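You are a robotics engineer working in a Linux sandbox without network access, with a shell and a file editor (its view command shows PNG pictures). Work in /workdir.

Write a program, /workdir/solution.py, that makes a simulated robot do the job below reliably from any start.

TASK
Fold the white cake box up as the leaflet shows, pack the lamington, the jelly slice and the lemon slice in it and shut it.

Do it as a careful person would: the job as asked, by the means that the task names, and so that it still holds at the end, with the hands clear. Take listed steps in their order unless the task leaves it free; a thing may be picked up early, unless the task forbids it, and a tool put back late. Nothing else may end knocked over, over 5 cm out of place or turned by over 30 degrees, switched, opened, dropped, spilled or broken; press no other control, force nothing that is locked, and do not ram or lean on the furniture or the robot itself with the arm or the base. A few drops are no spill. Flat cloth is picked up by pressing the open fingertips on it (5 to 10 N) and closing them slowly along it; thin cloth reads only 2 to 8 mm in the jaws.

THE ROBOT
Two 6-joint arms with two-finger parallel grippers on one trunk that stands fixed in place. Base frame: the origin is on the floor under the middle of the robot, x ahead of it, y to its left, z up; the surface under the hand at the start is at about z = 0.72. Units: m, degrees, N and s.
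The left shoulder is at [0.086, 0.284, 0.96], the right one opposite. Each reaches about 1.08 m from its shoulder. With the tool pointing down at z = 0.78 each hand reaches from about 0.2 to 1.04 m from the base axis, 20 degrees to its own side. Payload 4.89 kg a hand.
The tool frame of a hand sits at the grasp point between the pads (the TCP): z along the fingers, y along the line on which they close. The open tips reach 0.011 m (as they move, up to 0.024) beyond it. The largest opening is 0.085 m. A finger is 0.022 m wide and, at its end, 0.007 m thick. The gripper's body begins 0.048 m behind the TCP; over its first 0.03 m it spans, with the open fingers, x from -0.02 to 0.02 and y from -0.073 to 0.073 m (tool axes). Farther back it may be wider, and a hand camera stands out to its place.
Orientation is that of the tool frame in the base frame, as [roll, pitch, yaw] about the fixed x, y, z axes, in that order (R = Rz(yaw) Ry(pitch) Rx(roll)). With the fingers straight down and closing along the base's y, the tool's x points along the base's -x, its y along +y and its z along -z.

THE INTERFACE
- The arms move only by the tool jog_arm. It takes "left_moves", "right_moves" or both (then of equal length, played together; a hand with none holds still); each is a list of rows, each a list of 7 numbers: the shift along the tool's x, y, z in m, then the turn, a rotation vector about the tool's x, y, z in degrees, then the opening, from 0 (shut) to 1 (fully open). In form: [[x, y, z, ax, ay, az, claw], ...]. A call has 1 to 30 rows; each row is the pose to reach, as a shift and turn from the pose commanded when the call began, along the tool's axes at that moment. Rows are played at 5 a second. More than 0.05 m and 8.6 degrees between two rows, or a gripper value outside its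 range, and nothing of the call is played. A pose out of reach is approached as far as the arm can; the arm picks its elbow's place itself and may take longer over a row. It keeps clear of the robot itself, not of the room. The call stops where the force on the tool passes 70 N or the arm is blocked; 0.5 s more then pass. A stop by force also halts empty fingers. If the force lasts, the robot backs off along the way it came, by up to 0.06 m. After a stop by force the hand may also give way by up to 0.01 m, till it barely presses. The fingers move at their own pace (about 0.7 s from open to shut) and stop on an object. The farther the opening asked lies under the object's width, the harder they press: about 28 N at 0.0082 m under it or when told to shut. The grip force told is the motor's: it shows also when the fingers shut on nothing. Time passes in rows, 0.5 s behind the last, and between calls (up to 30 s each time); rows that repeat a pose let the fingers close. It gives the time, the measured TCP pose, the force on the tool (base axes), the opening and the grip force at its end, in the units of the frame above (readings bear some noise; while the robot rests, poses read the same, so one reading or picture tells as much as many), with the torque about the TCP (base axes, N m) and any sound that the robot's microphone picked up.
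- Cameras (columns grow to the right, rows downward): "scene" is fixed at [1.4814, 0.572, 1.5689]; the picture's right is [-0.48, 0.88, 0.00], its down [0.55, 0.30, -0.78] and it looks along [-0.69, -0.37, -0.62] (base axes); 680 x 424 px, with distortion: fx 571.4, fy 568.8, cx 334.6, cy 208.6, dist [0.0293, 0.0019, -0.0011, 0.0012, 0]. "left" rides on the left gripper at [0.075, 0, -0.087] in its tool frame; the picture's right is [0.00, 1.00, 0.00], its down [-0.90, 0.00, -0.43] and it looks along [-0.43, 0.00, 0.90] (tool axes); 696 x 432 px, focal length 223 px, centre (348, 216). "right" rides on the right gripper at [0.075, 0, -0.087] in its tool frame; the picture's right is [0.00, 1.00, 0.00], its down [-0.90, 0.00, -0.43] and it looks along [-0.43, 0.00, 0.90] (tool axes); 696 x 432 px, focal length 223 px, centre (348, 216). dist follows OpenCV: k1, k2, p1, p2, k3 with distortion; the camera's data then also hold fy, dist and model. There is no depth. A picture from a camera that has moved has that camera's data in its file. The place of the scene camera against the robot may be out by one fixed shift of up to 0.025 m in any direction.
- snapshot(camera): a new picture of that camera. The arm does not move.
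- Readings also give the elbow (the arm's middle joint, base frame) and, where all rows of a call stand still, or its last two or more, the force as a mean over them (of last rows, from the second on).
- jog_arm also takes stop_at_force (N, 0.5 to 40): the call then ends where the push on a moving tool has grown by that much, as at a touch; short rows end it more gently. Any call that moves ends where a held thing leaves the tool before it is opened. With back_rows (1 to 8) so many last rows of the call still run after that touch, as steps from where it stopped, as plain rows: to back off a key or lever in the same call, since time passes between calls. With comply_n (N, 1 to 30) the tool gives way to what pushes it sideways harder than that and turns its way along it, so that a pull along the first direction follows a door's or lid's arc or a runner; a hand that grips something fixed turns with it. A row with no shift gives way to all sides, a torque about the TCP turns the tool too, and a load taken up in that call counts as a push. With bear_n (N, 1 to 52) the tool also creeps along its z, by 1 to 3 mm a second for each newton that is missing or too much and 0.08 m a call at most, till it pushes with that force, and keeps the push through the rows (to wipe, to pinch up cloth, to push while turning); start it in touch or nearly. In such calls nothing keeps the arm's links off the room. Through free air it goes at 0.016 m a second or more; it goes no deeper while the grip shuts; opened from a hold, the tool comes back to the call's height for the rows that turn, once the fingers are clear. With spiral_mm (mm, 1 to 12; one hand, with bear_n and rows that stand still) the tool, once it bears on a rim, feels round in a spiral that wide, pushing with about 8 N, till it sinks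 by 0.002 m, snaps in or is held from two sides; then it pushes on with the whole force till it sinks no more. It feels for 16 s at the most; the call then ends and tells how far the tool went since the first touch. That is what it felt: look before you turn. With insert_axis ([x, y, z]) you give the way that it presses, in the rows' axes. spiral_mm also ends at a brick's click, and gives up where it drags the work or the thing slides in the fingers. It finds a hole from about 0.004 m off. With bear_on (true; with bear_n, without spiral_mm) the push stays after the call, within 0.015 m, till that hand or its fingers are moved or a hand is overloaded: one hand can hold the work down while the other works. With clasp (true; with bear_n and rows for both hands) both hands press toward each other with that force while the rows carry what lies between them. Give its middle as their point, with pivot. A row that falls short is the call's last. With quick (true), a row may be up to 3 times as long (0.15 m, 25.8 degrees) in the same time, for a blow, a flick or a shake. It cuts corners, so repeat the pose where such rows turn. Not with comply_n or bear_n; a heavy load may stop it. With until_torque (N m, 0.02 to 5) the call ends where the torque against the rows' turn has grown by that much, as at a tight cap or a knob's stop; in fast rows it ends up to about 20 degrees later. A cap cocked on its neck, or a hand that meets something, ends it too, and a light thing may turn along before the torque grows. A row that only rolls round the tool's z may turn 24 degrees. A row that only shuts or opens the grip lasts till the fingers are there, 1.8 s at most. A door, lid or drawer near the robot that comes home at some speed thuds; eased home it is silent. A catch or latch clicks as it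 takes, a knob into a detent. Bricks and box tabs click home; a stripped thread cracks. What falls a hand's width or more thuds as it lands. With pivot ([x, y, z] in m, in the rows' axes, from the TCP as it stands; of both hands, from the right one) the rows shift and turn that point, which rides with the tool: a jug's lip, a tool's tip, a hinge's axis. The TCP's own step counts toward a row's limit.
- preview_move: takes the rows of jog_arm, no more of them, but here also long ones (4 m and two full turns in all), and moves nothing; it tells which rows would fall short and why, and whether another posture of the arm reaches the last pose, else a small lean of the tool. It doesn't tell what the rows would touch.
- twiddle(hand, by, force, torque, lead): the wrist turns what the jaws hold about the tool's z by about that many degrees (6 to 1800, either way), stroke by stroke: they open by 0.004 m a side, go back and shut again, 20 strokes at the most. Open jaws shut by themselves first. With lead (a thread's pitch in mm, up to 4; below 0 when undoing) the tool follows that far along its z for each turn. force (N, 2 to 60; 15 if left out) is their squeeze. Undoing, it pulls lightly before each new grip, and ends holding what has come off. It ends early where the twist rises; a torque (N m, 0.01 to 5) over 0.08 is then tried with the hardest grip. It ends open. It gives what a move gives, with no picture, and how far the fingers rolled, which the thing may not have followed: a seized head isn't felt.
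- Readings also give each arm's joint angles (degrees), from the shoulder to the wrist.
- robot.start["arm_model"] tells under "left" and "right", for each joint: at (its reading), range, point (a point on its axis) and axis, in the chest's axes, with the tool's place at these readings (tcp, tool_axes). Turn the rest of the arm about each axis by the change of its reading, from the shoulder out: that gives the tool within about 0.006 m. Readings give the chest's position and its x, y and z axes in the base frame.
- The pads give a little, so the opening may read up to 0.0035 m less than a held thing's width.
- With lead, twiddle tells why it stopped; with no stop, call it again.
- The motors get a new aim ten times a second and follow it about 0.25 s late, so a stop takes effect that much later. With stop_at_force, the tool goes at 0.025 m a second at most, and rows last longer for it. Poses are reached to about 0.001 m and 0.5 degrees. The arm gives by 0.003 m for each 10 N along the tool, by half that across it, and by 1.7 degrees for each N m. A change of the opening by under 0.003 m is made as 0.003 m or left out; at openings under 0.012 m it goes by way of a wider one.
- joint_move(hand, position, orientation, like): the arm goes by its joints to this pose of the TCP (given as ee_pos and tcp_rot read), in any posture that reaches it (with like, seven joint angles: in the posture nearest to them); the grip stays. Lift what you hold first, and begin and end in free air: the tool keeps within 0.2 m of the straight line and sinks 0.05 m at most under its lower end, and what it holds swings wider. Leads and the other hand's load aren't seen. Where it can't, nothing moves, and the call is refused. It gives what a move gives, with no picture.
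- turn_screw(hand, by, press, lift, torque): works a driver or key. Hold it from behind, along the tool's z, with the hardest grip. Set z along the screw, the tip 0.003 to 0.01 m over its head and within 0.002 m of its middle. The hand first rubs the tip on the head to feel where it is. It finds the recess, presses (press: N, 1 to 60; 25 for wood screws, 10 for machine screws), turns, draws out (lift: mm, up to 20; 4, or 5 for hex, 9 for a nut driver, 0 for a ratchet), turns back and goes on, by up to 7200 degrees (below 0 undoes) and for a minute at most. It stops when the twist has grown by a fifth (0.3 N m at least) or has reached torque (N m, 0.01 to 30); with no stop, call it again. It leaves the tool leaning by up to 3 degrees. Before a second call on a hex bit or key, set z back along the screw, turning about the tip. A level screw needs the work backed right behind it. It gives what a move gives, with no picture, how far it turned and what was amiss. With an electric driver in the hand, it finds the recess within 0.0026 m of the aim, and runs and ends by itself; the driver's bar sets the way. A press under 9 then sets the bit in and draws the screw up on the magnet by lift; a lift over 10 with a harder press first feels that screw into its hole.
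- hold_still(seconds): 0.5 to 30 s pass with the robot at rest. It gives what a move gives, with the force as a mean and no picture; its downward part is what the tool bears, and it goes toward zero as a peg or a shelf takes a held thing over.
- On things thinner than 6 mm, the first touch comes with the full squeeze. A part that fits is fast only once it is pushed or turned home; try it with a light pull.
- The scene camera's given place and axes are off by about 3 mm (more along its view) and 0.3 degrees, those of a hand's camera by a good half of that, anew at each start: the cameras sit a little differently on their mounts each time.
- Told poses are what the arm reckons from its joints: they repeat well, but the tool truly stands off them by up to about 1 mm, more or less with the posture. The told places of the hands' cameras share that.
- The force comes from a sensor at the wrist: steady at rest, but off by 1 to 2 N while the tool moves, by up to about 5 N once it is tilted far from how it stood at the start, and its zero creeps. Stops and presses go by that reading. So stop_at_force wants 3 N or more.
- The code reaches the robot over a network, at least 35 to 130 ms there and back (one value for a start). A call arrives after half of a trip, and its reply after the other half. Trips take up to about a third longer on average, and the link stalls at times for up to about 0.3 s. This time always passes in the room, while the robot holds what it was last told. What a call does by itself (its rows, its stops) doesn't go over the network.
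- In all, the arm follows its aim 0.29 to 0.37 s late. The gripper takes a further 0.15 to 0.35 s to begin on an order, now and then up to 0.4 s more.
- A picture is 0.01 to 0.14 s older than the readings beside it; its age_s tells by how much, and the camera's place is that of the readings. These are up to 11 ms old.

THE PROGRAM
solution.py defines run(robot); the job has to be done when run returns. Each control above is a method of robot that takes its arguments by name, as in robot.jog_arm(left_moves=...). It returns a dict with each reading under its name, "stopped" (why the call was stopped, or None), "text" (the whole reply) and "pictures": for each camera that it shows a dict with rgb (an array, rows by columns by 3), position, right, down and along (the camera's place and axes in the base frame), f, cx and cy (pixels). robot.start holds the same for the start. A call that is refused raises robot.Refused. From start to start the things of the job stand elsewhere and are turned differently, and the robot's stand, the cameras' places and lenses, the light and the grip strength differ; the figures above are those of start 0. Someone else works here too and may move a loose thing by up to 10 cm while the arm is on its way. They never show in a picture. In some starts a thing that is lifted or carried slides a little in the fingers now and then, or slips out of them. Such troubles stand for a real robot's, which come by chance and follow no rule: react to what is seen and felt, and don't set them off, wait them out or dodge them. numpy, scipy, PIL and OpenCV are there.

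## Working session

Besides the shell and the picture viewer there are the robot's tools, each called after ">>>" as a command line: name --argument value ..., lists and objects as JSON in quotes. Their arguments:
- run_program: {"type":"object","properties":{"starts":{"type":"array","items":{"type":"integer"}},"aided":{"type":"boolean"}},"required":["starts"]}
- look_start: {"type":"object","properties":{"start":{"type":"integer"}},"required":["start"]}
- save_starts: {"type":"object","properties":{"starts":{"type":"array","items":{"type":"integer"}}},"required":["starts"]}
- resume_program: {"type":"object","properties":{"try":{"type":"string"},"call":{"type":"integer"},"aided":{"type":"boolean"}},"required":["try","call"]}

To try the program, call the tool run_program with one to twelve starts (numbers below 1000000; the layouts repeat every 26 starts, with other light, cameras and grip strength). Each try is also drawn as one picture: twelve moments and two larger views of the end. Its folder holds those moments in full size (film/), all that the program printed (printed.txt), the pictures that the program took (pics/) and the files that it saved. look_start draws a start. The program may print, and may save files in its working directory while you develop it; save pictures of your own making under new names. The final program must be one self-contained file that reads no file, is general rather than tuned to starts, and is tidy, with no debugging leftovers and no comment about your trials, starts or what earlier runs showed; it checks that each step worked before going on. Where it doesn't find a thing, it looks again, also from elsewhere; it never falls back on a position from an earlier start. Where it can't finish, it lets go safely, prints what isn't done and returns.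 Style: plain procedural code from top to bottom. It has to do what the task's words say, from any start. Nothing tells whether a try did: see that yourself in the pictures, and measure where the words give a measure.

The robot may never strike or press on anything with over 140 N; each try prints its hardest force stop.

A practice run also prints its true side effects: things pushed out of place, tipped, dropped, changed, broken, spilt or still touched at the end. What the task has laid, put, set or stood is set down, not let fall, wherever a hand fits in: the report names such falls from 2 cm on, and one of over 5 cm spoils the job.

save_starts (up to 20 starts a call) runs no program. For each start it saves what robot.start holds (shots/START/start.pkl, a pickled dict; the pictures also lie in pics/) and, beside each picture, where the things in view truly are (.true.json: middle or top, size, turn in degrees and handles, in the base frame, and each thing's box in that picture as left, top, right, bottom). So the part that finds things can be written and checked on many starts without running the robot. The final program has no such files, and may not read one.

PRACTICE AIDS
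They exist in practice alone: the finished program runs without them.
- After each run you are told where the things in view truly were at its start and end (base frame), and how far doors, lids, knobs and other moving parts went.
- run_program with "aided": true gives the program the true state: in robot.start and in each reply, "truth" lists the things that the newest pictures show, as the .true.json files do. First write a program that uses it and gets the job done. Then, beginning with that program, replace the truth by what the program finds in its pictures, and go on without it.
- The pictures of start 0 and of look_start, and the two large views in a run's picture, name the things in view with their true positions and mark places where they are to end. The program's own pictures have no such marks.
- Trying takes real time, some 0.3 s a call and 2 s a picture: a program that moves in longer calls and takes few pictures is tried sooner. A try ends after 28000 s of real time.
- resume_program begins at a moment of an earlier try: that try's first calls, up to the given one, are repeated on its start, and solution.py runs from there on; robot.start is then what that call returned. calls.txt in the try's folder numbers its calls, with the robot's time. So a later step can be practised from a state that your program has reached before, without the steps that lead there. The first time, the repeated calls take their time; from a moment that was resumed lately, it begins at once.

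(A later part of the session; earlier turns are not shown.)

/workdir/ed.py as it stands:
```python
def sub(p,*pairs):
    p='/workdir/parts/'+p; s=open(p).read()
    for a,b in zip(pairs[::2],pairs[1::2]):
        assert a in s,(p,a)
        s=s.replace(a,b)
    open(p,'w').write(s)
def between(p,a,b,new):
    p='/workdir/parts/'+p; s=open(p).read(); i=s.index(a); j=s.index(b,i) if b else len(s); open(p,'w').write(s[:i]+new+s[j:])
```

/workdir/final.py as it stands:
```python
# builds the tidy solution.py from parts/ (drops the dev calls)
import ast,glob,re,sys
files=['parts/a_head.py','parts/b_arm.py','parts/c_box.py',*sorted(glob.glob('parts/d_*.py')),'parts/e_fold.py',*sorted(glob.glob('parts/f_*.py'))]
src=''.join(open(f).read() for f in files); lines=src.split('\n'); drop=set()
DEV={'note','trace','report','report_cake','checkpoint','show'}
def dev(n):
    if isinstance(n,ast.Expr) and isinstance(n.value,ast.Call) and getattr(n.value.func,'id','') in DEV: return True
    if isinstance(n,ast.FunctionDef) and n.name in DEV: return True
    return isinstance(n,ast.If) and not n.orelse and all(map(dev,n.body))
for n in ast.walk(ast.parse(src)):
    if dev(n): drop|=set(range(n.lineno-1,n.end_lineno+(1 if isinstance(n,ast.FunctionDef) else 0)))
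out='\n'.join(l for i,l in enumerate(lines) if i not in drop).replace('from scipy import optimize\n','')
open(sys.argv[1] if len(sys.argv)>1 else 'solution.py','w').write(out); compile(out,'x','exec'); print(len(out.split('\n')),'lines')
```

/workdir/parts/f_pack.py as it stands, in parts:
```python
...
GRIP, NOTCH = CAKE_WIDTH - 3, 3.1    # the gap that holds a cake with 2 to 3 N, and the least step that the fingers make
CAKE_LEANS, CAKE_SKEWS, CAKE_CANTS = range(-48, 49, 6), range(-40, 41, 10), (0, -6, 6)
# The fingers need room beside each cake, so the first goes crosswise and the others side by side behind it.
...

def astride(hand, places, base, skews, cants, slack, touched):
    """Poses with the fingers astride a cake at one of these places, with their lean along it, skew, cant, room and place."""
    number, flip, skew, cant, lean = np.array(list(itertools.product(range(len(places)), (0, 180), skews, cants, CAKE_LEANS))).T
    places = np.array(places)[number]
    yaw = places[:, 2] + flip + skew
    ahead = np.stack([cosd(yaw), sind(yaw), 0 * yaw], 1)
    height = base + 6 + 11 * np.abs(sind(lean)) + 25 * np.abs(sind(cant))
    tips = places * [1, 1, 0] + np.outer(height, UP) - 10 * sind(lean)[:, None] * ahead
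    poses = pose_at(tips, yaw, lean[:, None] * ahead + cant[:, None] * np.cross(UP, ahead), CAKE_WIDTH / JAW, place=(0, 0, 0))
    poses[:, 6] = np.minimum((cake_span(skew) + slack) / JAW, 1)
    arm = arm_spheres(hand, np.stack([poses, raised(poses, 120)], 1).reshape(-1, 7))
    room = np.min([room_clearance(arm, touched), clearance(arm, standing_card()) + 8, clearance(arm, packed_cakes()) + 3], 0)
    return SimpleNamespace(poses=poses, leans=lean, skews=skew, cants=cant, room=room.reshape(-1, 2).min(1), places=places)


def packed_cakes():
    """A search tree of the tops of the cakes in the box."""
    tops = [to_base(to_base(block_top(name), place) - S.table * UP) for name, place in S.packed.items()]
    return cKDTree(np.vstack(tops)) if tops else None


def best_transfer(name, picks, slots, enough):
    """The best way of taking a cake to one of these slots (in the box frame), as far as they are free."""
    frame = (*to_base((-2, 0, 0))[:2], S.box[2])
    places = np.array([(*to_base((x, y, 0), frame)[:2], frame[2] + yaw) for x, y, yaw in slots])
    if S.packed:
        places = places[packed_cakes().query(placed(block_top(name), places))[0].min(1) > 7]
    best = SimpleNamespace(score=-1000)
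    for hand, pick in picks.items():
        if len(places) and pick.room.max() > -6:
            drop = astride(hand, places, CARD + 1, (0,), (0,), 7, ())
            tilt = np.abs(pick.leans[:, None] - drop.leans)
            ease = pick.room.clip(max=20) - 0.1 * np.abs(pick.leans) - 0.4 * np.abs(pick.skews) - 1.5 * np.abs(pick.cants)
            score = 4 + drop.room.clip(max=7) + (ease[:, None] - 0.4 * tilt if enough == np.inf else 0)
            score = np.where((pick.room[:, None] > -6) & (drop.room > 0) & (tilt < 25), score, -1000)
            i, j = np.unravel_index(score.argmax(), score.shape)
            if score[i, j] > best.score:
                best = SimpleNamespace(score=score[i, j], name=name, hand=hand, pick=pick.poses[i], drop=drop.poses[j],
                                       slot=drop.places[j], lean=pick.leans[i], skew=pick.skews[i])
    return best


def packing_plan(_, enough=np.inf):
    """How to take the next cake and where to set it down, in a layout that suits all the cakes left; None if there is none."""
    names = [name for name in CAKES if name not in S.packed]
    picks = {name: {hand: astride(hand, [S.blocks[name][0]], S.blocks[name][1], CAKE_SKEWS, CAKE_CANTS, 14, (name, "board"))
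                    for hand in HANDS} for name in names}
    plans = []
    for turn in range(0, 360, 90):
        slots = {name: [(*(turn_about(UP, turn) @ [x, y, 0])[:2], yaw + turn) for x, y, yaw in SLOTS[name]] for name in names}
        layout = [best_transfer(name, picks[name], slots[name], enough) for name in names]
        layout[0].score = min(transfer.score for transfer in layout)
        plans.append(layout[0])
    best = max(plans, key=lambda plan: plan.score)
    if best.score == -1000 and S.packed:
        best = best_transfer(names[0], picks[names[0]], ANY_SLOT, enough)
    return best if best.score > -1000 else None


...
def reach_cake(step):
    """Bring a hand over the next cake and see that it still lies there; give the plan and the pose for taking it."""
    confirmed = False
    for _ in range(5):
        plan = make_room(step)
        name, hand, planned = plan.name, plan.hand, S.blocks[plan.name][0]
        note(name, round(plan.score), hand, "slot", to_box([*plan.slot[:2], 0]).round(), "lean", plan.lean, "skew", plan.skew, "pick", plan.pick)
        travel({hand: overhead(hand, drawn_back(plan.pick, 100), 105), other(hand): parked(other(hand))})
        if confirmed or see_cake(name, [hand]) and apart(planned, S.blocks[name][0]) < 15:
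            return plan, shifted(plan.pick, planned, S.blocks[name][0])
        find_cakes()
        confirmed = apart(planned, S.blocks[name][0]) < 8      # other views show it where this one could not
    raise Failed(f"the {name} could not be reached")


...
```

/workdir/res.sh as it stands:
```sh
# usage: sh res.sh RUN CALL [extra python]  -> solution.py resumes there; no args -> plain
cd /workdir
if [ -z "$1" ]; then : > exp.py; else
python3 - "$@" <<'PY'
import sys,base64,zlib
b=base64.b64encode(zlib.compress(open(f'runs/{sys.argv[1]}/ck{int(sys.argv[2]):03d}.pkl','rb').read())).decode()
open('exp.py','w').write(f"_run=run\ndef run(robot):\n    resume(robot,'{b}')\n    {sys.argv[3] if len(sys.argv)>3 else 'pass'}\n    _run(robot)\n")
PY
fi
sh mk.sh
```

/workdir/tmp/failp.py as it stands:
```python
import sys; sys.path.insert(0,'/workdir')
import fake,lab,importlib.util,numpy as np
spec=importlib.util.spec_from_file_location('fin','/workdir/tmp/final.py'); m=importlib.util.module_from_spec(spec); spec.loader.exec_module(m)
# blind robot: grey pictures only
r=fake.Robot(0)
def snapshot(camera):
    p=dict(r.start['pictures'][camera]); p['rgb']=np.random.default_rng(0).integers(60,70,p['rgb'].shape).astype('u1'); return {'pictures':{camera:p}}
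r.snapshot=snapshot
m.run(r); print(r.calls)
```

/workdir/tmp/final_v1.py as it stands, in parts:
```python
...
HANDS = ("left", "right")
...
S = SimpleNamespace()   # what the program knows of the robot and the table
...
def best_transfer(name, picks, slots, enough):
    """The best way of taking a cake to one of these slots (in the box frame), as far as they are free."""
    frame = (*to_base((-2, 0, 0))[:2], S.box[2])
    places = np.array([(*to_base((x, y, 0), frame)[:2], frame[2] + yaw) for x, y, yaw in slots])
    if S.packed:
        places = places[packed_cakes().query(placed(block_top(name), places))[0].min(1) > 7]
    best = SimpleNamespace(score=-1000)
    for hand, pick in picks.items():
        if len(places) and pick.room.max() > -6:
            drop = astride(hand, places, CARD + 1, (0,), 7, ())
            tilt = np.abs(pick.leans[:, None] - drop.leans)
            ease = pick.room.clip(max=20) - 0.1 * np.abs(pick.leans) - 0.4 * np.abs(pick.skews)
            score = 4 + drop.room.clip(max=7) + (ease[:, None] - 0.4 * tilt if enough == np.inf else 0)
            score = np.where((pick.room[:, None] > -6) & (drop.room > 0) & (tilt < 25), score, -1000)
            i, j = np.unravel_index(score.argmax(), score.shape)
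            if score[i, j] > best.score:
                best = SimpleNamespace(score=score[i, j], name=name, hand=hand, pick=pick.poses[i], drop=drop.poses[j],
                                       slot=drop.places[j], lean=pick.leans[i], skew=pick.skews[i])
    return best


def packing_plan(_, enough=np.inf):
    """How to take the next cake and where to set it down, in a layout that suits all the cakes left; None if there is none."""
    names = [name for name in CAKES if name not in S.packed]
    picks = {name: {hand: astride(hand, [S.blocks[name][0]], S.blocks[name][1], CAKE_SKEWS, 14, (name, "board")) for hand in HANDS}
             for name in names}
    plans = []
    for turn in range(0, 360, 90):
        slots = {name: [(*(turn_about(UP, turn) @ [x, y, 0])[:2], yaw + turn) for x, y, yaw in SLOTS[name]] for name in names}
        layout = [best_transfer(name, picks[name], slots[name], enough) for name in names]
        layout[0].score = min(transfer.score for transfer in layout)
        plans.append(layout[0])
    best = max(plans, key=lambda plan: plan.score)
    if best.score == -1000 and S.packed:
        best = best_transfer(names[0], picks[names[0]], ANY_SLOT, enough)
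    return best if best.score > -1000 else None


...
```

```bash
cd /workdir && python3 - <<'E'
from ed import *
old=open('tmp/final_v1.py').read()
i=old.index('def astride('); j=old.index('def packed_cakes')
between('f_pack.py','def astride(','def packed_cakes',old[i:j])
sub('f_pack.py','CAKE_LEANS, CAKE_SKEWS, CAKE_CANTS = range(-48, 49, 6), range(-40, 41, 10), (0, -6, 6)','CAKE_LEANS, CAKE_SKEWS = range(-48, 49, 3), range(-40, 41, 10)',
 'CARD + 1, (0,), (0,), 7, ())','CARD + 1, (0,), 7, ())',
 'ease = pick.room.clip(max=20) - 0.1 * np.abs(pick.leans) - 0.4 * np.abs(pick.skews) - 1.5 * np.abs(pick.cants)','ease = pick.room.clip(max=20) + 3 * pick.room.clip(max=0) - 0.1 * np.abs(pick.leans) - 0.4 * np.abs(pick.skews)',
 '''    picks = {name: {hand: astride(hand, [S.blocks[name][0]], S.blocks[name][1], CAKE_SKEWS, CAKE_CANTS, 14, (name, "board"))
                    for hand in HANDS} for name in names}''','''    picks = {name: {hand: astride(hand, [S.blocks[name][0]], S.blocks[name][1], CAKE_SKEWS, 14, (name, "board")) for hand in HANDS}
             for name in names}''','range(-48, 49, 3)','range(-48, 49, 6)')
E
sh res.sh; grep -h "lemon slice [-0-9]" runs/046_start48/log.txt | grep -v see; grep -il leaflet runs/046_start48/*.txt; OMP_NUM_THREADS=1 python3 fake.py 22 3; grep "slot" tmp/fake22.txt tmp/fake3.txt
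```

```text
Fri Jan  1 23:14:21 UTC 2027
== 22 calls 236 pics 65 sim 659 cpu 42 {'leaf': (2, 576, '', ''), 'mut': (11, 425, '', ''), 'spare': (6, 574, '', '')}
   65 better place right side [609. -41. -11.] 9 of 12 154 (array([580.,   0., -11.]), 'left')
   435 better place back wall [580.   0. -11.] 3 of 3 13 (array([550.,   0., -71.]), 'left')
== 3 calls 237 pics 65 sim 674 cpu 43 {'leaf': (3, 488, '', ''), 'mut': (13, 74, '', ''), 'spare': (9, 565, '', '')}
   137 better place right front ear [667.   8. -43.] 9 of 10 153 (array([ 550.,    0., -148.]), 'left')
   611 better place lid [ 550.    0. -148.] 1 of 1 6 (array([ 550.,    0., -118.]), 'left')
tmp/fake22.txt:488 lamington -3 right slot [  29.   28. -720.] lean 18 skew 0 pick [ 977.4 -173.3  760.3  169.   -17.7    3.4    0.6]
tmp/fake22.txt:521 jelly slice -3 right slot [ -36.   31. -720.] lean 30 skew -40 pick [ 958.8 -240.9  760.6  122.   -15.9   25.4    1. ]
tmp/fake22.txt:566 lemon slice -3 right slot [ -36.  -31. -720.] lean -6 skew -20 pick [ 944.1 -319.7  759.1  147.     5.    -3.3    0.7]
tmp/fake3.txt:474 lamington -7 right slot [  26.  -31. -720.] lean 42 skew -10 pick [1032.   -93.1  759.7  181.   -42.    -0.7    0.7]
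tmp/fake3.txt:515 jelly slice -7 right slot [  29.   34. -720.] lean 48 skew 0 pick [1022.1  -19.6  758.9  184.   -47.9   -3.3    0.6]
tmp/fake3.txt:555 lemon slice -7 left slot [ -33.   34. -720.] lean -30 skew -40 pick [1017.8   59.1  760.6  -31.   -25.7   15.5    1. ]
```

```bash
cd /workdir && sed -i 's/, "pick", plan.pick)/)/' parts/f_pack.py && python3 final.py && python3 tmp/lint.py solution.py | grep -v shadows; cp solution.py tmp/final_v2.py; diff <(cat tmp/final_v1.py) solution.py | grep -c '^[<>]'; awk 'length>140' solution.py | wc -l; grep -n "note(\|report\|checkpoint\|pickle\|open(" solution.py; cp solution.py tmp/final.py; timeout 500 python3 tmp/failp.py
```

```text
2034 lines
unused top {'run', '_'}
unused in roll_job {'name'}
unused in shutting_job {'name'}
S only stored set() only loaded set()
unused fields set()
103
0
Stopped: the blank, the leaflet and the cakes were not all found. Not done: left side, right side, left front ear, right front ear, left back ear, right back ear, front wall, left wing, right wing, flap, back wall, cakes, lid.
21
```

>>> run_program --starts '[115,117,152,107,109,110,112,114,118,119,120,122]' --aided false

```text
start 115: the program ran to its end; ended at 899 s after 398 calls; force stops 0; side effects: none; picture: runs/051_start115/film.png
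truly, at the start (base frame, m): white cake box middle [0.766, -0.252, 0.721], turned -166.0 degrees; lamington middle [0.838, 0.185, 0.743], turned 57.0 degrees; white cake box inside top [0.766, -0.254, 0.723], turned -166.0 degrees; jelly slice middle [0.778, 0.23, 0.742], turned 50.0 degrees; lemon slice middle [0.719, 0.276, 0.742], turned 55.0 degrees; white cake box right front ear middle [0.634, -0.168, 0.721], turned to -0.0 degrees (shut 90.0, open 0.0); white cake box right side middle [0.661, -0.278, 0.721], turned to -0.0 degrees (shut 90.0, open 0.0); white cake box front wall middle [0.739, -0.142, 0.721], turned to -0.0 degrees (shut 90.0, open 0.0); white cake box wall top middle [0.732, -0.113, 0.721], turned to -0.0 degrees (shut 90.0, open 0.0); white cake box inner wall middle [0.725, -0.085, 0.721], turned to -0.0 degrees (shut 90.0, open 0.0); white cake box right back ear middle [0.687, -0.387, 0.721], turned to 0.0 degrees (shut 90.0, open 0.0); small serving board middle [0.778, 0.23, 0.725], turned 53.0 degrees; white cake box back wall middle [0.792, -0.362, 0.721], turned to -0.0 degrees (shut 90.0, open 0.0); white cake box left front ear middle [0.844, -0.118, 0.721], turned to -0.0 degrees (shut 90.0, open 0.0); white cake box left side middle [0.871, -0.227, 0.721], turned to -0.0 degrees (shut 90.0, open 0.0); white cake box right lid wing middle [0.724, -0.494, 0.721], turned to 0.0 degrees (shut 90.0, open 0.0)
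truly, at the end (base frame, m): white cake box middle [0.555, 0.002, 0.721], turned -164.0 degrees; lamington middle [0.526, -0.011, 0.736], turned -74.0 degrees; white cake box inside top [0.555, 0.0, 0.723], turned -164.0 degrees; jelly slice middle [0.597, -0.022, 0.735], turned 17.0 degrees; lemon slice middle [0.577, 0.038, 0.735], turned -164.0 degrees; white cake box wall top middle [0.531, 0.082, 0.775], turned to 86.6 degrees (shut 90.0, open 0.0); white cake box right back ear middle [0.528, -0.093, 0.748], turned to 89.5 degrees (shut 90.0, open 0.0); white cake box front wall middle [0.53, 0.085, 0.748], turned to 89.5 degrees (shut 90.0, open 0.0); white cake box inner wall middle [0.532, 0.079, 0.749], turned to 93.8 degrees (shut 90.0, open 0.0); white cake box back wall middle [0.579, -0.082, 0.748], turned to 87.6 degrees (shut 90.0, open 0.0); small serving board middle [0.778, 0.23, 0.725], turned 53.0 degrees; white cake box lid middle [0.557, -0.005, 0.774], turned to 92.9 degrees (shut 90.0, open 0.0); white cake box right lid wing middle [0.482, -0.023, 0.753], turned to 91.2 degrees (shut 90.0, open 0.0); white cake box right side middle [0.476, -0.021, 0.748], turned to 89.5 degrees (shut 90.0, open 0.0); white cake box left side middle [0.633, 0.025, 0.748], turned to 89.5 degrees (shut 90.0, open 0.0)
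truly, parts that move: white cake box right front ear turns from 90 (shut) to 0 (open) degrees: -0 at the start, -27.3 to 151.7 on the way, 89.6 at the end; white cake box right side turns from 90 (shut) to 0 (open) degrees: -0 at the start, -0 to 146.1 on the way, 89.5 at the end; white cake box front wall turns from 90 (shut) to 0 (open) degrees: -0 at the start, -0 to 90.6 on the way, 89.5 at the end; white cake box wall top turns from 90 (shut) to 0 (open) degrees: -0 at the start, -0 to 143.8 on the way, 86.6 at the end; white cake box inner wall turns from 90 (shut) to 0 (open) degrees: -0 at the start, -0 to 107.6 on the way, 93.8 at the end; white cake box right back ear turns from 90 (shut) to 0 (open) degrees: 0 at the start, -27.2 to 158.7 on the way, 89.5 at the end; white cake box back wall turns from 90 (shut) to 0 (open) degrees: -0 at the start, -0.1 to 87.6 on the way, 87.6 at the end; white cake box left front ear turns from 90 (shut) to 0 (open) degrees: -0 at the start, -23.7 to 152.3 on the way, 89.6 at the end
The box is folded, packed and shut.

start 117: the program ran to its end; ended at 916 s after 398 calls; force stops 0; side effects: none; picture: runs/051_start117/film.png
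truly, at the start (base frame, m): white cake box middle [0.807, -0.226, 0.721], turned 134.0 degrees; lamington middle [0.941, 0.088, 0.743], turned 26.0 degrees; white cake box inside top [0.806, -0.227, 0.723], turned 134.0 degrees; jelly slice middle [0.913, 0.157, 0.742], turned 19.0 degrees; lemon slice middle [0.885, 0.227, 0.742], turned 24.0 degrees; white cake box right lid wing middle [0.577, -0.312, 0.721], turned to 0.0 degrees (shut 90.0, open 0.0); white cake box right back ear middle [0.651, -0.227, 0.721], turned to 0.0 degrees (shut 90.0, open 0.0); white cake box lid middle [0.648, -0.38, 0.721], turned to 0.0 degrees (shut 90.0, open 0.0); white cake box lid flap middle [0.574, -0.452, 0.721], turned to 0.0 degrees (shut 90.0, open 0.0); white cake box back wall middle [0.725, -0.305, 0.721], turned to -0.0 degrees (shut 90.0, open 0.0); white cake box right side middle [0.732, -0.148, 0.721], turned to -0.0 degrees (shut 90.0, open 0.0); white cake box left lid wing middle [0.713, -0.452, 0.721], turned to 0.0 degrees (shut 90.0, open 0.0); white cake box left back ear middle [0.801, -0.382, 0.721], turned to 0.0 degrees (shut 90.0, open 0.0); small serving board middle [0.913, 0.157, 0.725], turned 22.0 degrees; white cake box left side middle [0.882, -0.304, 0.721], turned to -0.0 degrees (shut 90.0, open 0.0); white cake box right front ear middle [0.813, -0.07, 0.721], turned to -0.0 degrees (shut 90.0, open 0.0)
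truly, at the end (base frame, m): white cake box inside top [0.676, -0.04, 0.723], turned -164.0 degrees; white cake box back wall middle [0.699, -0.123, 0.748], turned to 87.7 degrees (shut 90.0, open 0.0); white cake box right lid wing middle [0.603, -0.063, 0.752], turned to 91.7 degrees (shut 90.0, open 0.0); white cake box right side middle [0.597, -0.06, 0.748], turned to 89.5 degrees (shut 90.0, open 0.0); white cake box wall top middle [0.653, 0.042, 0.775], turned to 89.2 degrees (shut 90.0, open 0.0); white cake box lid middle [0.677, -0.045, 0.773], turned to 93.5 degrees (shut 90.0, open 0.0); white cake box front wall middle [0.652, 0.045, 0.748], turned to 89.5 degrees (shut 90.0, open 0.0); white cake box inner wall middle [0.654, 0.039, 0.748], turned to 91.2 degrees (shut 90.0, open 0.0); white cake box lid flap middle [0.655, 0.035, 0.749], turned to 84.9 degrees (shut 90.0, open 0.0)
truly, parts that move: white cake box right lid wing turns from 90 (shut) to 0 (open) degrees: 0 at the start, 0 to 158.4 on the way, 91.7 at the end; white cake box right back ear turns from 90 (shut) to 0 (open) degrees: 0 at the start, -24.7 to 157.9 on the way, 89.5 at the end; white cake box lid turns from 90 (shut) to 0 (open) degrees: 0 at the start, -0.4 to 93.5 on the way, 93.5 at the end; white cake box lid flap turns from 90 (shut) to 0 (open) degrees: 0 at the start, 0 to 117.4 on the way, 84.9 at the end; white cake box back wall turns from 90 (shut) to 0 (open) degrees: -0 at the start, -0.1 to 90.5 on the way, 87.7 at the end; white cake box right side turns from 90 (shut) to 0 (open) degrees: -0 at the start, -0 to 145.2 on the way, 89.5 at the end; white cake box left lid wing turns from 90 (shut) to 0 (open) degrees: 0 at the start, 0 to 158.2 on the way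, 91.6 at the end; white cake box left back ear turns from 90 (shut) to 0 (open) degrees: 0 at the start, -27.9 to 159.4 on the way, 89.5 at the end
The box is folded, packed and shut.

start 152: the program ran to its end; ended at 922 s after 408 calls; force stops 0; side effects: none; picture: runs/051_start152/film.png
truly, at the start (base frame, m): white cake box middle [0.609, -0.041, 0.721], turned 79.0 degrees; lamington middle [0.981, -0.174, 0.743], turned 169.0 degrees; white cake box inside top [0.608, -0.041, 0.723], turned 79.0 degrees; jelly slice middle [0.962, -0.246, 0.742], turned 162.0 degrees; lemon slice middle [0.943, -0.319, 0.742], turned 167.0 degrees; cake box leaflet middle [0.603, -0.359, 0.853], turned 178.0 degrees; white cake box right back ear middle [0.52, 0.087, 0.721], turned to 0.0 degrees (shut 90.0, open 0.0); white cake box right side middle [0.631, 0.065, 0.721], turned to -0.0 degrees (shut 90.0, open 0.0); white cake box back wall middle [0.498, -0.019, 0.721], turned to -0.0 degrees (shut 90.0, open 0.0); white cake box right lid wing middle [0.408, 0.099, 0.721], turned to 0.0 degrees (shut 90.0, open 0.0); white cake box lid middle [0.392, 0.002, 0.721], turned to 0.0 degrees (shut 90.0, open 0.0); white cake box right front ear middle [0.741, 0.043, 0.721], turned to -0.0 degrees (shut 90.0, open 0.0); white cake box front wall middle [0.72, -0.063, 0.721], turned to -0.0 degrees (shut 90.0, open 0.0); white cake box left back ear middle [0.478, -0.125, 0.721], turned to 0.0 degrees (shut 90.0, open 0.0); white cake box left side middle [0.588, -0.147, 0.721], turned to -0.0 degrees (shut 90.0, open 0.0); white cake box wall top middle [0.75, -0.069, 0.721], turned to -0.0 degrees (shut 90.0, open 0.0)
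truly, at the end (base frame, m): white cake box middle [0.622, -0.038, 0.721], turned 78.0 degrees; lamington middle [0.656, -0.018, 0.736], turned -102.0 degrees; white cake box inside top [0.62, -0.038, 0.723], turned 78.0 degrees; jelly slice middle [0.589, 0.0, 0.735], turned -12.0 degrees; lemon slice middle [0.583, -0.061, 0.735], turned 168.0 degrees; cake box leaflet middle [0.605, -0.354, 0.853], turned 180.0 degrees; white cake box left lid wing middle [0.602, -0.112, 0.753], turned to 92.7 degrees (shut 90.0, open 0.0); white cake box left side middle [0.605, -0.118, 0.748], turned to 89.5 degrees (shut 90.0, open 0.0); white cake box left back ear middle [0.529, -0.072, 0.748], turned to 89.5 degrees (shut 90.0, open 0.0); white cake box lid middle [0.615, -0.037, 0.774], turned to 92.9 degrees (shut 90.0, open 0.0); white cake box wall top middle [0.703, -0.056, 0.775], turned to 86.5 degrees (shut 90.0, open 0.0); white cake box right lid wing middle [0.634, 0.037, 0.753], turned to 92.6 degrees (shut 90.0, open 0.0); white cake box back wall middle [0.536, -0.02, 0.748], turned to 87.7 degrees (shut 90.0, open 0.0); white cake box right side middle [0.639, 0.042, 0.748], turned to 89.4 degrees (shut 90.0, open 0.0); white cake box lid flap middle [0.695, -0.054, 0.751], turned to 86.7 degrees (shut 90.0, open 0.0); white cake box inner wall middle [0.7, -0.055, 0.749], turned to 92.9 degrees (shut 90.0, open 0.0)
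truly, parts that move: white cake box right back ear turns from 90 (shut) to 0 (open) degrees: 0 at the start, -27.9 to 159.5 on the way, 89.5 at the end; white cake box right side turns from 90 (shut) to 0 (open) degrees: -0 at the start, -0 to 146.5 on the way, 89.4 at the end; white cake box back wall turns from 90 (shut) to 0 (open) degrees: -0 at the start, -0.1 to 90.5 on the way, 87.7 at the end; white cake box right lid wing turns from 90 (shut) to 0 (open) degrees: 0 at the start, 0 to 159.6 on the way, 92.6 at the end; white cake box lid turns from 90 (shut) to 0 (open) degrees: 0 at the start, -0.7 to 93 on the way, 92.9 at the end; white cake box right front ear turns from 90 (shut) to 0 (open) degrees: -0 at the start, -27.9 to 153.9 on the way, 89.6 at the end; white cake box front wall turns from 90 (shut) to 0 (open) degrees: -0 at the start, -0 to 90.5 on the way, 89.5 at the end; white cake box left back ear turns from 90 (shut) to 0 (open) degrees: 0 at the start, -28.6 to 156.3 on the way, 89.5 at the end
The box is folded, packed and shut.

start 107: the program ran to its end; ended at 989 s after 430 calls; force stops 0; side effects: none; picture: runs/051_start107/film.png
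truly, at the start (base frame, m): white cake box middle [0.667, 0.008, 0.721], turned 47.0 degrees; lamington middle [1.04, -0.093, 0.743], turned 11.0 degrees; white cake box inside top [0.666, 0.009, 0.723], turned 47.0 degrees; jelly slice middle [1.031, -0.019, 0.742], turned 4.0 degrees; lemon slice middle [1.023, 0.056, 0.742], turned 9.0 degrees; cake box leaflet middle [0.616, -0.332, 0.853], turned 179.0 degrees; white cake box left front ear middle [0.675, -0.148, 0.721], turned to -0.0 degrees (shut 90.0, open 0.0); white cake box right lid wing middle [0.57, 0.232, 0.721], turned to 0.0 degrees (shut 90.0, open 0.0); white cake box right back ear middle [0.658, 0.163, 0.721], turned to 0.0 degrees (shut 90.0, open 0.0); white cake box inner wall middle [0.793, -0.11, 0.721], turned to -0.0 degrees (shut 90.0, open 0.0); white cake box wall top middle [0.771, -0.09, 0.721], turned to -0.0 degrees (shut 90.0, open 0.0); white cake box front wall middle [0.749, -0.07, 0.721], turned to -0.0 degrees (shut 90.0, open 0.0); white cake box lid middle [0.505, 0.159, 0.721], turned to 0.0 degrees (shut 90.0, open 0.0); white cake box left side middle [0.593, -0.071, 0.721], turned to -0.0 degrees (shut 90.0, open 0.0); white cake box right side middle [0.741, 0.087, 0.721], turned to -0.0 degrees (shut 90.0, open 0.0); white cake box back wall middle [0.584, 0.085, 0.721], turned to -0.0 degrees (shut 90.0, open 0.0)
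truly, at the end (base frame, m): white cake box middle [0.548, 0.003, 0.721], turned -31.0 degrees; lamington middle [0.541, 0.047, 0.736], turned 149.0 degrees; white cake box inside top [0.549, 0.005, 0.723], turned -31.0 degrees; jelly slice middle [0.506, -0.009, 0.735], turned -120.0 degrees; lemon slice middle [0.555, -0.042, 0.735], turned -121.0 degrees; cake box leaflet middle [0.616, -0.332, 0.853], turned 179.0 degrees; white cake box left back ear middle [0.546, 0.102, 0.748], turned to 89.5 degrees (shut 90.0, open 0.0); white cake box wall top middle [0.505, -0.068, 0.774], turned to 92.0 degrees (shut 90.0, open 0.0); white cake box front wall middle [0.504, -0.071, 0.748], turned to 89.5 degrees (shut 90.0, open 0.0); white cake box back wall middle [0.593, 0.078, 0.748], turned to 87.8 degrees (shut 90.0, open 0.0); white cake box inner wall middle [0.507, -0.066, 0.748], turned to 88.5 degrees (shut 90.0, open 0.0); white cake box lid flap middle [0.509, -0.062, 0.75], turned to 85.3 degrees (shut 90.0, open 0.0); white cake box left lid wing middle [0.485, 0.046, 0.752], turned to 92.9 degrees (shut 90.0, open 0.0); white cake box left side middle [0.478, 0.045, 0.748], turned to 89.5 degrees (shut 90.0, open 0.0); white cake box left front ear middle [0.46, -0.041, 0.748], turned to 89.6 degrees (shut 90.0, open 0.0); white cake box lid middle [0.552, 0.009, 0.773], turned to 93.2 degrees (shut 90.0, open 0.0)
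truly, parts that move: white cake box left front ear turns from 90 (shut) to 0 (open) degrees: -0 at the start, -25.3 to 151.5 on the way, 89.6 at the end; white cake box right lid wing turns from 90 (shut) to 0 (open) degrees: 0 at the start, 0 to 157.7 on the way, 91.4 at the end; white cake box right back ear turns from 90 (shut) to 0 (open) degrees: 0 at the start, -22.6 to 157 on the way, 89.5 at the end; white cake box inner wall turns from 90 (shut) to 0 (open) degrees: -0 at the start, -0 to 108.4 on the way, 88.5 at the end; white cake box wall top turns from 90 (shut) to 0 (open) degrees: -0 at the start, -0 to 144.8 on the way, 92 at the end; white cake box front wall turns from 90 (shut) to 0 (open) degrees: -0 at the start, -0 to 90.5 on the way, 89.5 at the end; white cake box lid turns from 90 (shut) to 0 (open) degrees: 0 at the start, -0.8 to 93.2 on the way, 93.2 at the end; white cake box left side turns from 90 (shut) to 0 (open) degrees: -0 at the start, -0 to 145.4 on the way, 89.5 at the end
cakes: the jelly slice was not between the fingers
The box is folded, packed and shut.

start 109: the program ran to its end; ended at 815 s after 361 calls; force stops 0; side effects: none; picture: runs/051_start109/film.png
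truly, at the start (base frame, m): white cake box middle [0.617, 0.148, 0.721], turned 105.0 degrees; lamington middle [0.927, 0.099, 0.743], turned 177.0 degrees; white cake box inside top [0.616, 0.148, 0.723], turned 105.0 degrees; jelly slice middle [0.917, 0.025, 0.742], turned 170.0 degrees; lemon slice middle [0.908, -0.05, 0.742], turned 175.0 degrees; cake box leaflet middle [0.696, -0.281, 0.853], turned -179.0 degrees; white cake box right side middle [0.59, 0.253, 0.721], turned to -0.0 degrees (shut 90.0, open 0.0); white cake box right back ear middle [0.481, 0.224, 0.721], turned to 0.0 degrees (shut 90.0, open 0.0); white cake box right front ear middle [0.699, 0.281, 0.721], turned to -0.0 degrees (shut 90.0, open 0.0); white cake box right lid wing middle [0.375, 0.186, 0.721], turned to 0.0 degrees (shut 90.0, open 0.0); white cake box back wall middle [0.508, 0.12, 0.721], turned to -0.0 degrees (shut 90.0, open 0.0); white cake box front wall middle [0.727, 0.177, 0.721], turned to -0.0 degrees (shut 90.0, open 0.0); white cake box wall top middle [0.756, 0.185, 0.721], turned to -0.0 degrees (shut 90.0, open 0.0); white cake box inner wall middle [0.784, 0.192, 0.721], turned to -0.0 degrees (shut 90.0, open 0.0); white cake box lid middle [0.403, 0.092, 0.721], turned to 0.0 degrees (shut 90.0, open 0.0); white cake box left side middle [0.645, 0.044, 0.721], turned to -0.0 degrees (shut 90.0, open 0.0)
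truly, at the end (base frame, m): white cake box middle [0.627, 0.151, 0.721], turned 105.0 degrees; lamington middle [0.648, 0.187, 0.736], turned 105.0 degrees; white cake box inside top [0.626, 0.151, 0.723], turned 105.0 degrees; jelly slice middle [0.583, 0.171, 0.735], turned 14.0 degrees; lemon slice middle [0.597, 0.11, 0.735], turned -165.0 degrees; cake box leaflet middle [0.696, -0.281, 0.853], turned -179.0 degrees; white cake box right lid wing middle [0.604, 0.224, 0.752], turned to 92.6 degrees (shut 90.0, open 0.0); white cake box right side middle [0.607, 0.23, 0.748], turned to 89.4 degrees (shut 90.0, open 0.0); white cake box right back ear middle [0.533, 0.181, 0.748], turned to 89.5 degrees (shut 90.0, open 0.0); white cake box lid middle [0.621, 0.149, 0.773], turned to 93.1 degrees (shut 90.0, open 0.0); white cake box back wall middle [0.543, 0.129, 0.748], turned to 87.9 degrees (shut 90.0, open 0.0); white cake box right front ear middle [0.695, 0.223, 0.748], turned to 89.6 degrees (shut 90.0, open 0.0); white cake box wall top middle [0.708, 0.172, 0.775], turned to 89.5 degrees (shut 90.0, open 0.0); white cake box lid flap middle [0.701, 0.17, 0.75], turned to 85.3 degrees (shut 90.0, open 0.0); white cake box inner wall middle [0.705, 0.171, 0.748], turned to 91.0 degrees (shut 90.0, open 0.0); white cake box front wall middle [0.711, 0.173, 0.748], turned to 89.5 degrees (shut 90.0, open 0.0)
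truly, parts that move: white cake box right side turns from 90 (shut) to 0 (open) degrees: -0 at the start, -0 to 145.7 on the way, 89.4 at the end; white cake box right back ear turns from 90 (shut) to 0 (open) degrees: 0 at the start, -26 to 159.3 on the way, 89.5 at the end; white cake box right front ear turns from 90 (shut) to 0 (open) degrees: -0 at the start, -26.1 to 151.2 on the way, 89.6 at the end; white cake box right lid wing turns from 90 (shut) to 0 (open) degrees: 0 at the start, 0 to 159.4 on the way, 92.6 at the end; white cake box back wall turns from 90 (shut) to 0 (open) degrees: -0 at the start, -0.1 to 87.9 on the way, 87.9 at the end; white cake box front wall turns from 90 (shut) to 0 (open) degrees: -0 at the start, -0 to 90 on the way, 89.5 at the end; white cake box wall top turns from 90 (shut) to 0 (open) degrees: -0 at the start, -0 to 147.9 on the way, 89.5 at the end; white cake box inner wall turns from 90 (shut) to 0 (open) degrees: -0 at the start, -0 to 108.3 on the way, 91 at the end
The box is folded, packed and shut.

start 110: the program ran to its end; ended at 931 s after 392 calls; force stops 0; side effects: none; picture: runs/051_start110/film.png
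truly, at the start (base frame, m): white cake box middle [0.679, -0.128, 0.721], turned 93.0 degrees; lamington middle [0.859, 0.168, 0.743], turned -162.0 degrees; white cake box inside top [0.677, -0.128, 0.723], turned 93.0 degrees; jelly slice middle [0.878, 0.095, 0.742], turned -169.0 degrees; lemon slice middle [0.896, 0.023, 0.742], turned -164.0 degrees; white cake box left back ear middle [0.573, -0.242, 0.721], turned to 0.0 degrees (shut 90.0, open 0.0); white cake box left side middle [0.685, -0.236, 0.721], turned to -0.0 degrees (shut 90.0, open 0.0); cake box leaflet middle [0.724, -0.395, 0.853], turned 179.0 degrees; white cake box back wall middle [0.566, -0.134, 0.721], turned to -0.0 degrees (shut 90.0, open 0.0); white cake box left lid wing middle [0.46, -0.238, 0.721], turned to 0.0 degrees (shut 90.0, open 0.0); white cake box left front ear middle [0.797, -0.23, 0.721], turned to -0.0 degrees (shut 90.0, open 0.0); white cake box lid middle [0.458, -0.14, 0.721], turned to 0.0 degrees (shut 90.0, open 0.0); white cake box front wall middle [0.792, -0.122, 0.721], turned to -0.0 degrees (shut 90.0, open 0.0); white cake box right back ear middle [0.561, -0.026, 0.721], turned to 0.0 degrees (shut 90.0, open 0.0); white cake box right side middle [0.673, -0.02, 0.721], turned to -0.0 degrees (shut 90.0, open 0.0); white cake box wall top middle [0.822, -0.12, 0.721], turned to -0.0 degrees (shut 90.0, open 0.0)
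truly, at the end (base frame, m): white cake box middle [0.548, 0.002, 0.721], turned 18.0 degrees; lamington middle [0.53, -0.032, 0.736], turned -162.0 degrees; white cake box inside top [0.547, 0.004, 0.723], turned 18.0 degrees; jelly slice middle [0.565, 0.047, 0.735], turned 108.0 degrees; lemon slice middle [0.507, 0.027, 0.735], turned 108.0 degrees; cake box leaflet middle [0.724, -0.395, 0.853], turned 179.0 degrees; white cake box wall top middle [0.574, -0.077, 0.775], turned to 87.4 degrees (shut 90.0, open 0.0); white cake box right back ear middle [0.571, 0.098, 0.748], turned to 89.5 degrees (shut 90.0, open 0.0); white cake box back wall middle [0.52, 0.086, 0.748], turned to 87.7 degrees (shut 90.0, open 0.0); white cake box front wall middle [0.575, -0.08, 0.748], turned to 89.5 degrees (shut 90.0, open 0.0); white cake box inner wall middle [0.573, -0.074, 0.749], turned to 92.3 degrees (shut 90.0, open 0.0); white cake box lid flap middle [0.571, -0.069, 0.75], turned to 86.0 degrees (shut 90.0, open 0.0); white cake box left back ear middle [0.472, 0.065, 0.748], turned to 89.5 degrees (shut 90.0, open 0.0); white cake box right front ear middle [0.623, -0.06, 0.748], turned to 89.6 degrees (shut 90.0, open 0.0); white cake box lid middle [0.545, 0.009, 0.773], turned to 93.3 degrees (shut 90.0, open 0.0); white cake box right lid wing middle [0.619, 0.03, 0.752], turned to 91.9 degrees (shut 90.0, open 0.0)
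truly, parts that move: white cake box left back ear turns from 90 (shut) to 0 (open) degrees: 0 at the start, -27.9 to 156.5 on the way, 89.5 at the end; white cake box left side turns from 90 (shut) to 0 (open) degrees: -0 at the start, -0 to 146.6 on the way, 89.5 at the end; white cake box back wall turns from 90 (shut) to 0 (open) degrees: -0 at the start, -0.1 to 88.5 on the way, 87.7 at the end; white cake box left lid wing turns from 90 (shut) to 0 (open) degrees: 0 at the start, 0 to 158.7 on the way, 91.9 at the end; white cake box left front ear turns from 90 (shut) to 0 (open) degrees: -0 at the start, -27.9 to 152.7 on the way, 89.6 at the end; white cake box lid turns from 90 (shut) to 0 (open) degrees: 0 at the start, -0.3 to 93.3 on the way, 93.3 at the end; white cake box front wall turns from 90 (shut) to 0 (open) degrees: -0 at the start, -0.4 to 90.5 on the way, 89.5 at the end; white cake box right back ear turns from 90 (shut) to 0 (open) degrees: 0 at the start, -24.1 to 157.8 on the way, 89.5 at the end
The box is folded, packed and shut.

start 112: the program ran to its end; ended at 1110 s after 468 calls; force stops 0; side effects: none; picture: runs/051_start112/film.png
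truly, at the start (base frame, m): white cake box middle [0.685, 0.086, 0.721], turned 5.0 degrees; lamington middle [0.995, 0.187, 0.743], turned 51.0 degrees; white cake box inside top [0.685, 0.088, 0.723], turned 5.0 degrees; jelly slice middle [0.94, 0.238, 0.742], turned 44.0 degrees; lemon slice middle [0.885, 0.29, 0.742], turned 49.0 degrees; cake box leaflet middle [0.658, -0.242, 0.853], turned -177.0 degrees; white cake box inner wall middle [0.701, -0.086, 0.721], turned to -0.0 degrees (shut 90.0, open 0.0); white cake box wall top middle [0.698, -0.057, 0.721], turned to -0.0 degrees (shut 90.0, open 0.0); white cake box front wall middle [0.695, -0.027, 0.721], turned to -0.0 degrees (shut 90.0, open 0.0); white cake box left front ear middle [0.588, -0.035, 0.721], turned to -0.0 degrees (shut 90.0, open 0.0); white cake box right front ear middle [0.803, -0.017, 0.721], turned to -0.0 degrees (shut 90.0, open 0.0); white cake box left side middle [0.578, 0.077, 0.721], turned to -0.0 degrees (shut 90.0, open 0.0); white cake box lid flap middle [0.657, 0.409, 0.721], turned to 0.0 degrees (shut 90.0, open 0.0); white cake box right side middle [0.793, 0.096, 0.721], turned to -0.0 degrees (shut 90.0, open 0.0); white cake box lid middle [0.666, 0.307, 0.721], turned to 0.0 degrees (shut 90.0, open 0.0); white cake box left lid wing middle [0.568, 0.301, 0.721], turned to 0.0 degrees (shut 90.0, open 0.0)
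truly, at the end (base frame, m): white cake box middle [0.551, -0.001, 0.721], turned -12.0 degrees; cake box leaflet middle [0.66, -0.245, 0.853], turned -177.0 degrees; white cake box wall top middle [0.533, -0.082, 0.774], turned to 91.5 degrees (shut 90.0, open 0.0); white cake box front wall middle [0.532, -0.086, 0.748], turned to 89.5 degrees (shut 90.0, open 0.0); white cake box back wall middle [0.57, 0.085, 0.748], turned to 87.7 degrees (shut 90.0, open 0.0); white cake box inner wall middle [0.534, -0.079, 0.748], turned to 89.0 degrees (shut 90.0, open 0.0); white cake box lid flap middle [0.535, -0.075, 0.75], turned to 85.4 degrees (shut 90.0, open 0.0); white cake box right back ear middle [0.62, 0.07, 0.748], turned to 89.5 degrees (shut 90.0, open 0.0); white cake box lid middle [0.552, 0.006, 0.773], turned to 93.1 degrees (shut 90.0, open 0.0); white cake box left lid wing middle [0.477, 0.019, 0.753], turned to 92.3 degrees (shut 90.0, open 0.0); white cake box left side middle [0.471, 0.017, 0.748], turned to 89.4 degrees (shut 90.0, open 0.0); white cake box right lid wing middle [0.626, -0.013, 0.753], turned to 92.8 degrees (shut 90.0, open 0.0); white cake box right side middle [0.631, -0.018, 0.748], turned to 89.4 degrees (shut 90.0, open 0.0); dusting cloth middle [0.822, -0.512, 0.773], its own corners [[0.719, -0.405, 0.774], [0.713, -0.609, 0.773], [0.919, -0.616, 0.773], [0.925, -0.411, 0.774]], 100% lying open
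truly, parts that move: white cake box inner wall turns from 90 (shut) to 0 (open) degrees: -0 at the start, -0 to 109 on the way, 89 at the end; white cake box wall top turns from 90 (shut) to 0 (open) degrees: -0 at the start, -0.1 to 144.2 on the way, 91.5 at the end; white cake box front wall turns from 90 (shut) to 0 (open) degrees: -0 at the start, -0 to 90.5 on the way, 89.5 at the end; white cake box left front ear turns from 90 (shut) to 0 (open) degrees: -0 at the start, -25.6 to 147.5 on the way, 89.6 at the end; white cake box right front ear turns from 90 (shut) to 0 (open) degrees: -0 at the start, -23.6 to 153.2 on the way, 89.6 at the end; white cake box left side turns from 90 (shut) to 0 (open) degrees: -0 at the start, -0 to 145.5 on the way, 89.4 at the end; white cake box lid flap turns from 90 (shut) to 0 (open) degrees: 0 at the start, 0 to 118.3 on the way, 85.4 at the end; white cake box right side turns from 90 (shut) to 0 (open) degrees: -0 at the start, -0 to 144.8 on the way, 89.4 at the end
back wall: the box could not be held down
back wall: the box could not be held down
The box is folded, packed and shut.

start 114: the program ran to its end; ended at 981 s after 440 calls; force stops 0; side effects: none; picture: runs/051_start114/film.png
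truly, at the start (base frame, m): white cake box middle [0.744, -0.01, 0.721], turned 17.0 degrees; lamington middle [0.975, 0.007, 0.743], turned -180.0 degrees; white cake box inside top [0.744, -0.009, 0.723], turned 17.0 degrees; jelly slice middle [0.97, -0.068, 0.742], turned 173.0 degrees; lemon slice middle [0.965, -0.142, 0.742], turned 178.0 degrees; cake box leaflet middle [0.65, -0.347, 0.853], turned 180.0 degrees; white cake box left lid wing middle [0.584, 0.175, 0.721], turned to 0.0 degrees (shut 90.0, open 0.0); white cake box lid flap middle [0.647, 0.299, 0.721], turned to 0.0 degrees (shut 90.0, open 0.0); white cake box lid middle [0.678, 0.201, 0.721], turned to 0.0 degrees (shut 90.0, open 0.0); white cake box inner wall middle [0.796, -0.175, 0.721], turned to -0.0 degrees (shut 90.0, open 0.0); white cake box left front ear middle [0.675, -0.15, 0.721], turned to -0.0 degrees (shut 90.0, open 0.0); white cake box wall top middle [0.787, -0.147, 0.721], turned to -0.0 degrees (shut 90.0, open 0.0); white cake box left back ear middle [0.608, 0.065, 0.721], turned to 0.0 degrees (shut 90.0, open 0.0); white cake box front wall middle [0.778, -0.119, 0.721], turned to -0.0 degrees (shut 90.0, open 0.0); white cake box back wall middle [0.711, 0.098, 0.721], turned to -0.0 degrees (shut 90.0, open 0.0); white cake box right lid wing middle [0.77, 0.233, 0.721], turned to 0.0 degrees (shut 90.0, open 0.0)
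truly, at the end (base frame, m): white cake box middle [0.551, -0.001, 0.721], turned 17.0 degrees; lamington middle [0.537, 0.031, 0.736], turned 17.0 degrees; white cake box inside top [0.55, 0.001, 0.723], turned 17.0 degrees; jelly slice middle [0.532, -0.045, 0.735], turned 107.0 degrees; lemon slice middle [0.589, -0.023, 0.735], turned -73.0 degrees; cake box leaflet middle [0.65, -0.347, 0.853], turned 180.0 degrees; white cake box wall top middle [0.575, -0.081, 0.774], turned to 93.6 degrees (shut 90.0, open 0.0); white cake box right back ear middle [0.576, 0.094, 0.748], turned to 89.5 degrees (shut 90.0, open 0.0); white cake box back wall middle [0.525, 0.083, 0.748], turned to 87.7 degrees (shut 90.0, open 0.0); white cake box front wall middle [0.576, -0.084, 0.748], turned to 89.5 degrees (shut 90.0, open 0.0); white cake box inner wall middle [0.574, -0.078, 0.748], turned to 86.8 degrees (shut 90.0, open 0.0); white cake box lid flap middle [0.573, -0.073, 0.749], turned to 84.8 degrees (shut 90.0, open 0.0); white cake box left back ear middle [0.476, 0.064, 0.748], turned to 89.5 degrees (shut 90.0, open 0.0); white cake box right front ear middle [0.625, -0.065, 0.748], turned to 89.6 degrees (shut 90.0, open 0.0); white cake box lid middle [0.549, 0.006, 0.773], turned to 93.6 degrees (shut 90.0, open 0.0); white cake box left side middle [0.473, -0.025, 0.748], turned to 90.0 degrees (shut 90.0, open 0.0)
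truly, parts that move: white cake box left lid wing turns from 90 (shut) to 0 (open) degrees: 0 at the start, 0 to 159.9 on the way, 92.7 at the end; white cake box lid flap turns from 90 (shut) to 0 (open) degrees: 0 at the start, 0 to 115.4 on the way, 84.8 at the end; white cake box lid turns from 90 (shut) to 0 (open) degrees: 0 at the start, -0.4 to 93.6 on the way, 93.6 at the end; white cake box inner wall turns from 90 (shut) to 0 (open) degrees: -0 at the start, -0 to 97.4 on the way, 86.8 at the end; white cake box left front ear turns from 90 (shut) to 0 (open) degrees: -0 at the start, -27.3 to 154.5 on the way, 89.6 at the end; white cake box wall top turns from 90 (shut) to 0 (open) degrees: -0 at the start, -0 to 146.1 on the way, 93.6 at the end; white cake box left back ear turns from 90 (shut) to 0 (open) degrees: 0 at the start, -27.2 to 162.1 on the way, 89.5 at the end; white cake box front wall turns from 90 (shut) to 0 (open) degrees: -0 at the start, -0 to 90.5 on the way, 89.5 at the end
flap: the box could not be held down
The box is folded, packed and shut.

start 118: the program ran to its end; ended at 926 s after 384 calls; force stops 0; side effects: none; picture: runs/051_start118/film.png
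truly, at the start (base frame, m): white cake box middle [0.68, 0.043, 0.721], turned 77.0 degrees; lamington middle [1.008, 0.167, 0.743], turned 166.0 degrees; white cake box inside top [0.678, 0.044, 0.723], turned 77.0 degrees; jelly slice middle [0.985, 0.095, 0.742], turned 159.0 degrees; lemon slice middle [0.962, 0.024, 0.742], turned 164.0 degrees; cake box leaflet middle [0.623, -0.246, 0.853], turned 180.0 degrees; white cake box left side middle [0.655, -0.062, 0.721], turned to -0.0 degrees (shut 90.0, open 0.0); white cake box left back ear middle [0.546, -0.037, 0.721], turned to 0.0 degrees (shut 90.0, open 0.0); white cake box left front ear middle [0.765, -0.087, 0.721], turned to -0.0 degrees (shut 90.0, open 0.0); white cake box left lid wing middle [0.439, -0.002, 0.721], turned to 0.0 degrees (shut 90.0, open 0.0); white cake box right back ear middle [0.594, 0.174, 0.721], turned to 0.0 degrees (shut 90.0, open 0.0); white cake box back wall middle [0.569, 0.069, 0.721], turned to -0.0 degrees (shut 90.0, open 0.0); white cake box right side middle [0.704, 0.149, 0.721], turned to -0.0 degrees (shut 90.0, open 0.0); white cake box front wall middle [0.79, 0.018, 0.721], turned to -0.0 degrees (shut 90.0, open 0.0); white cake box right lid wing middle [0.482, 0.189, 0.721], turned to 0.0 degrees (shut 90.0, open 0.0); white cake box lid middle [0.464, 0.093, 0.721], turned to 0.0 degrees (shut 90.0, open 0.0)
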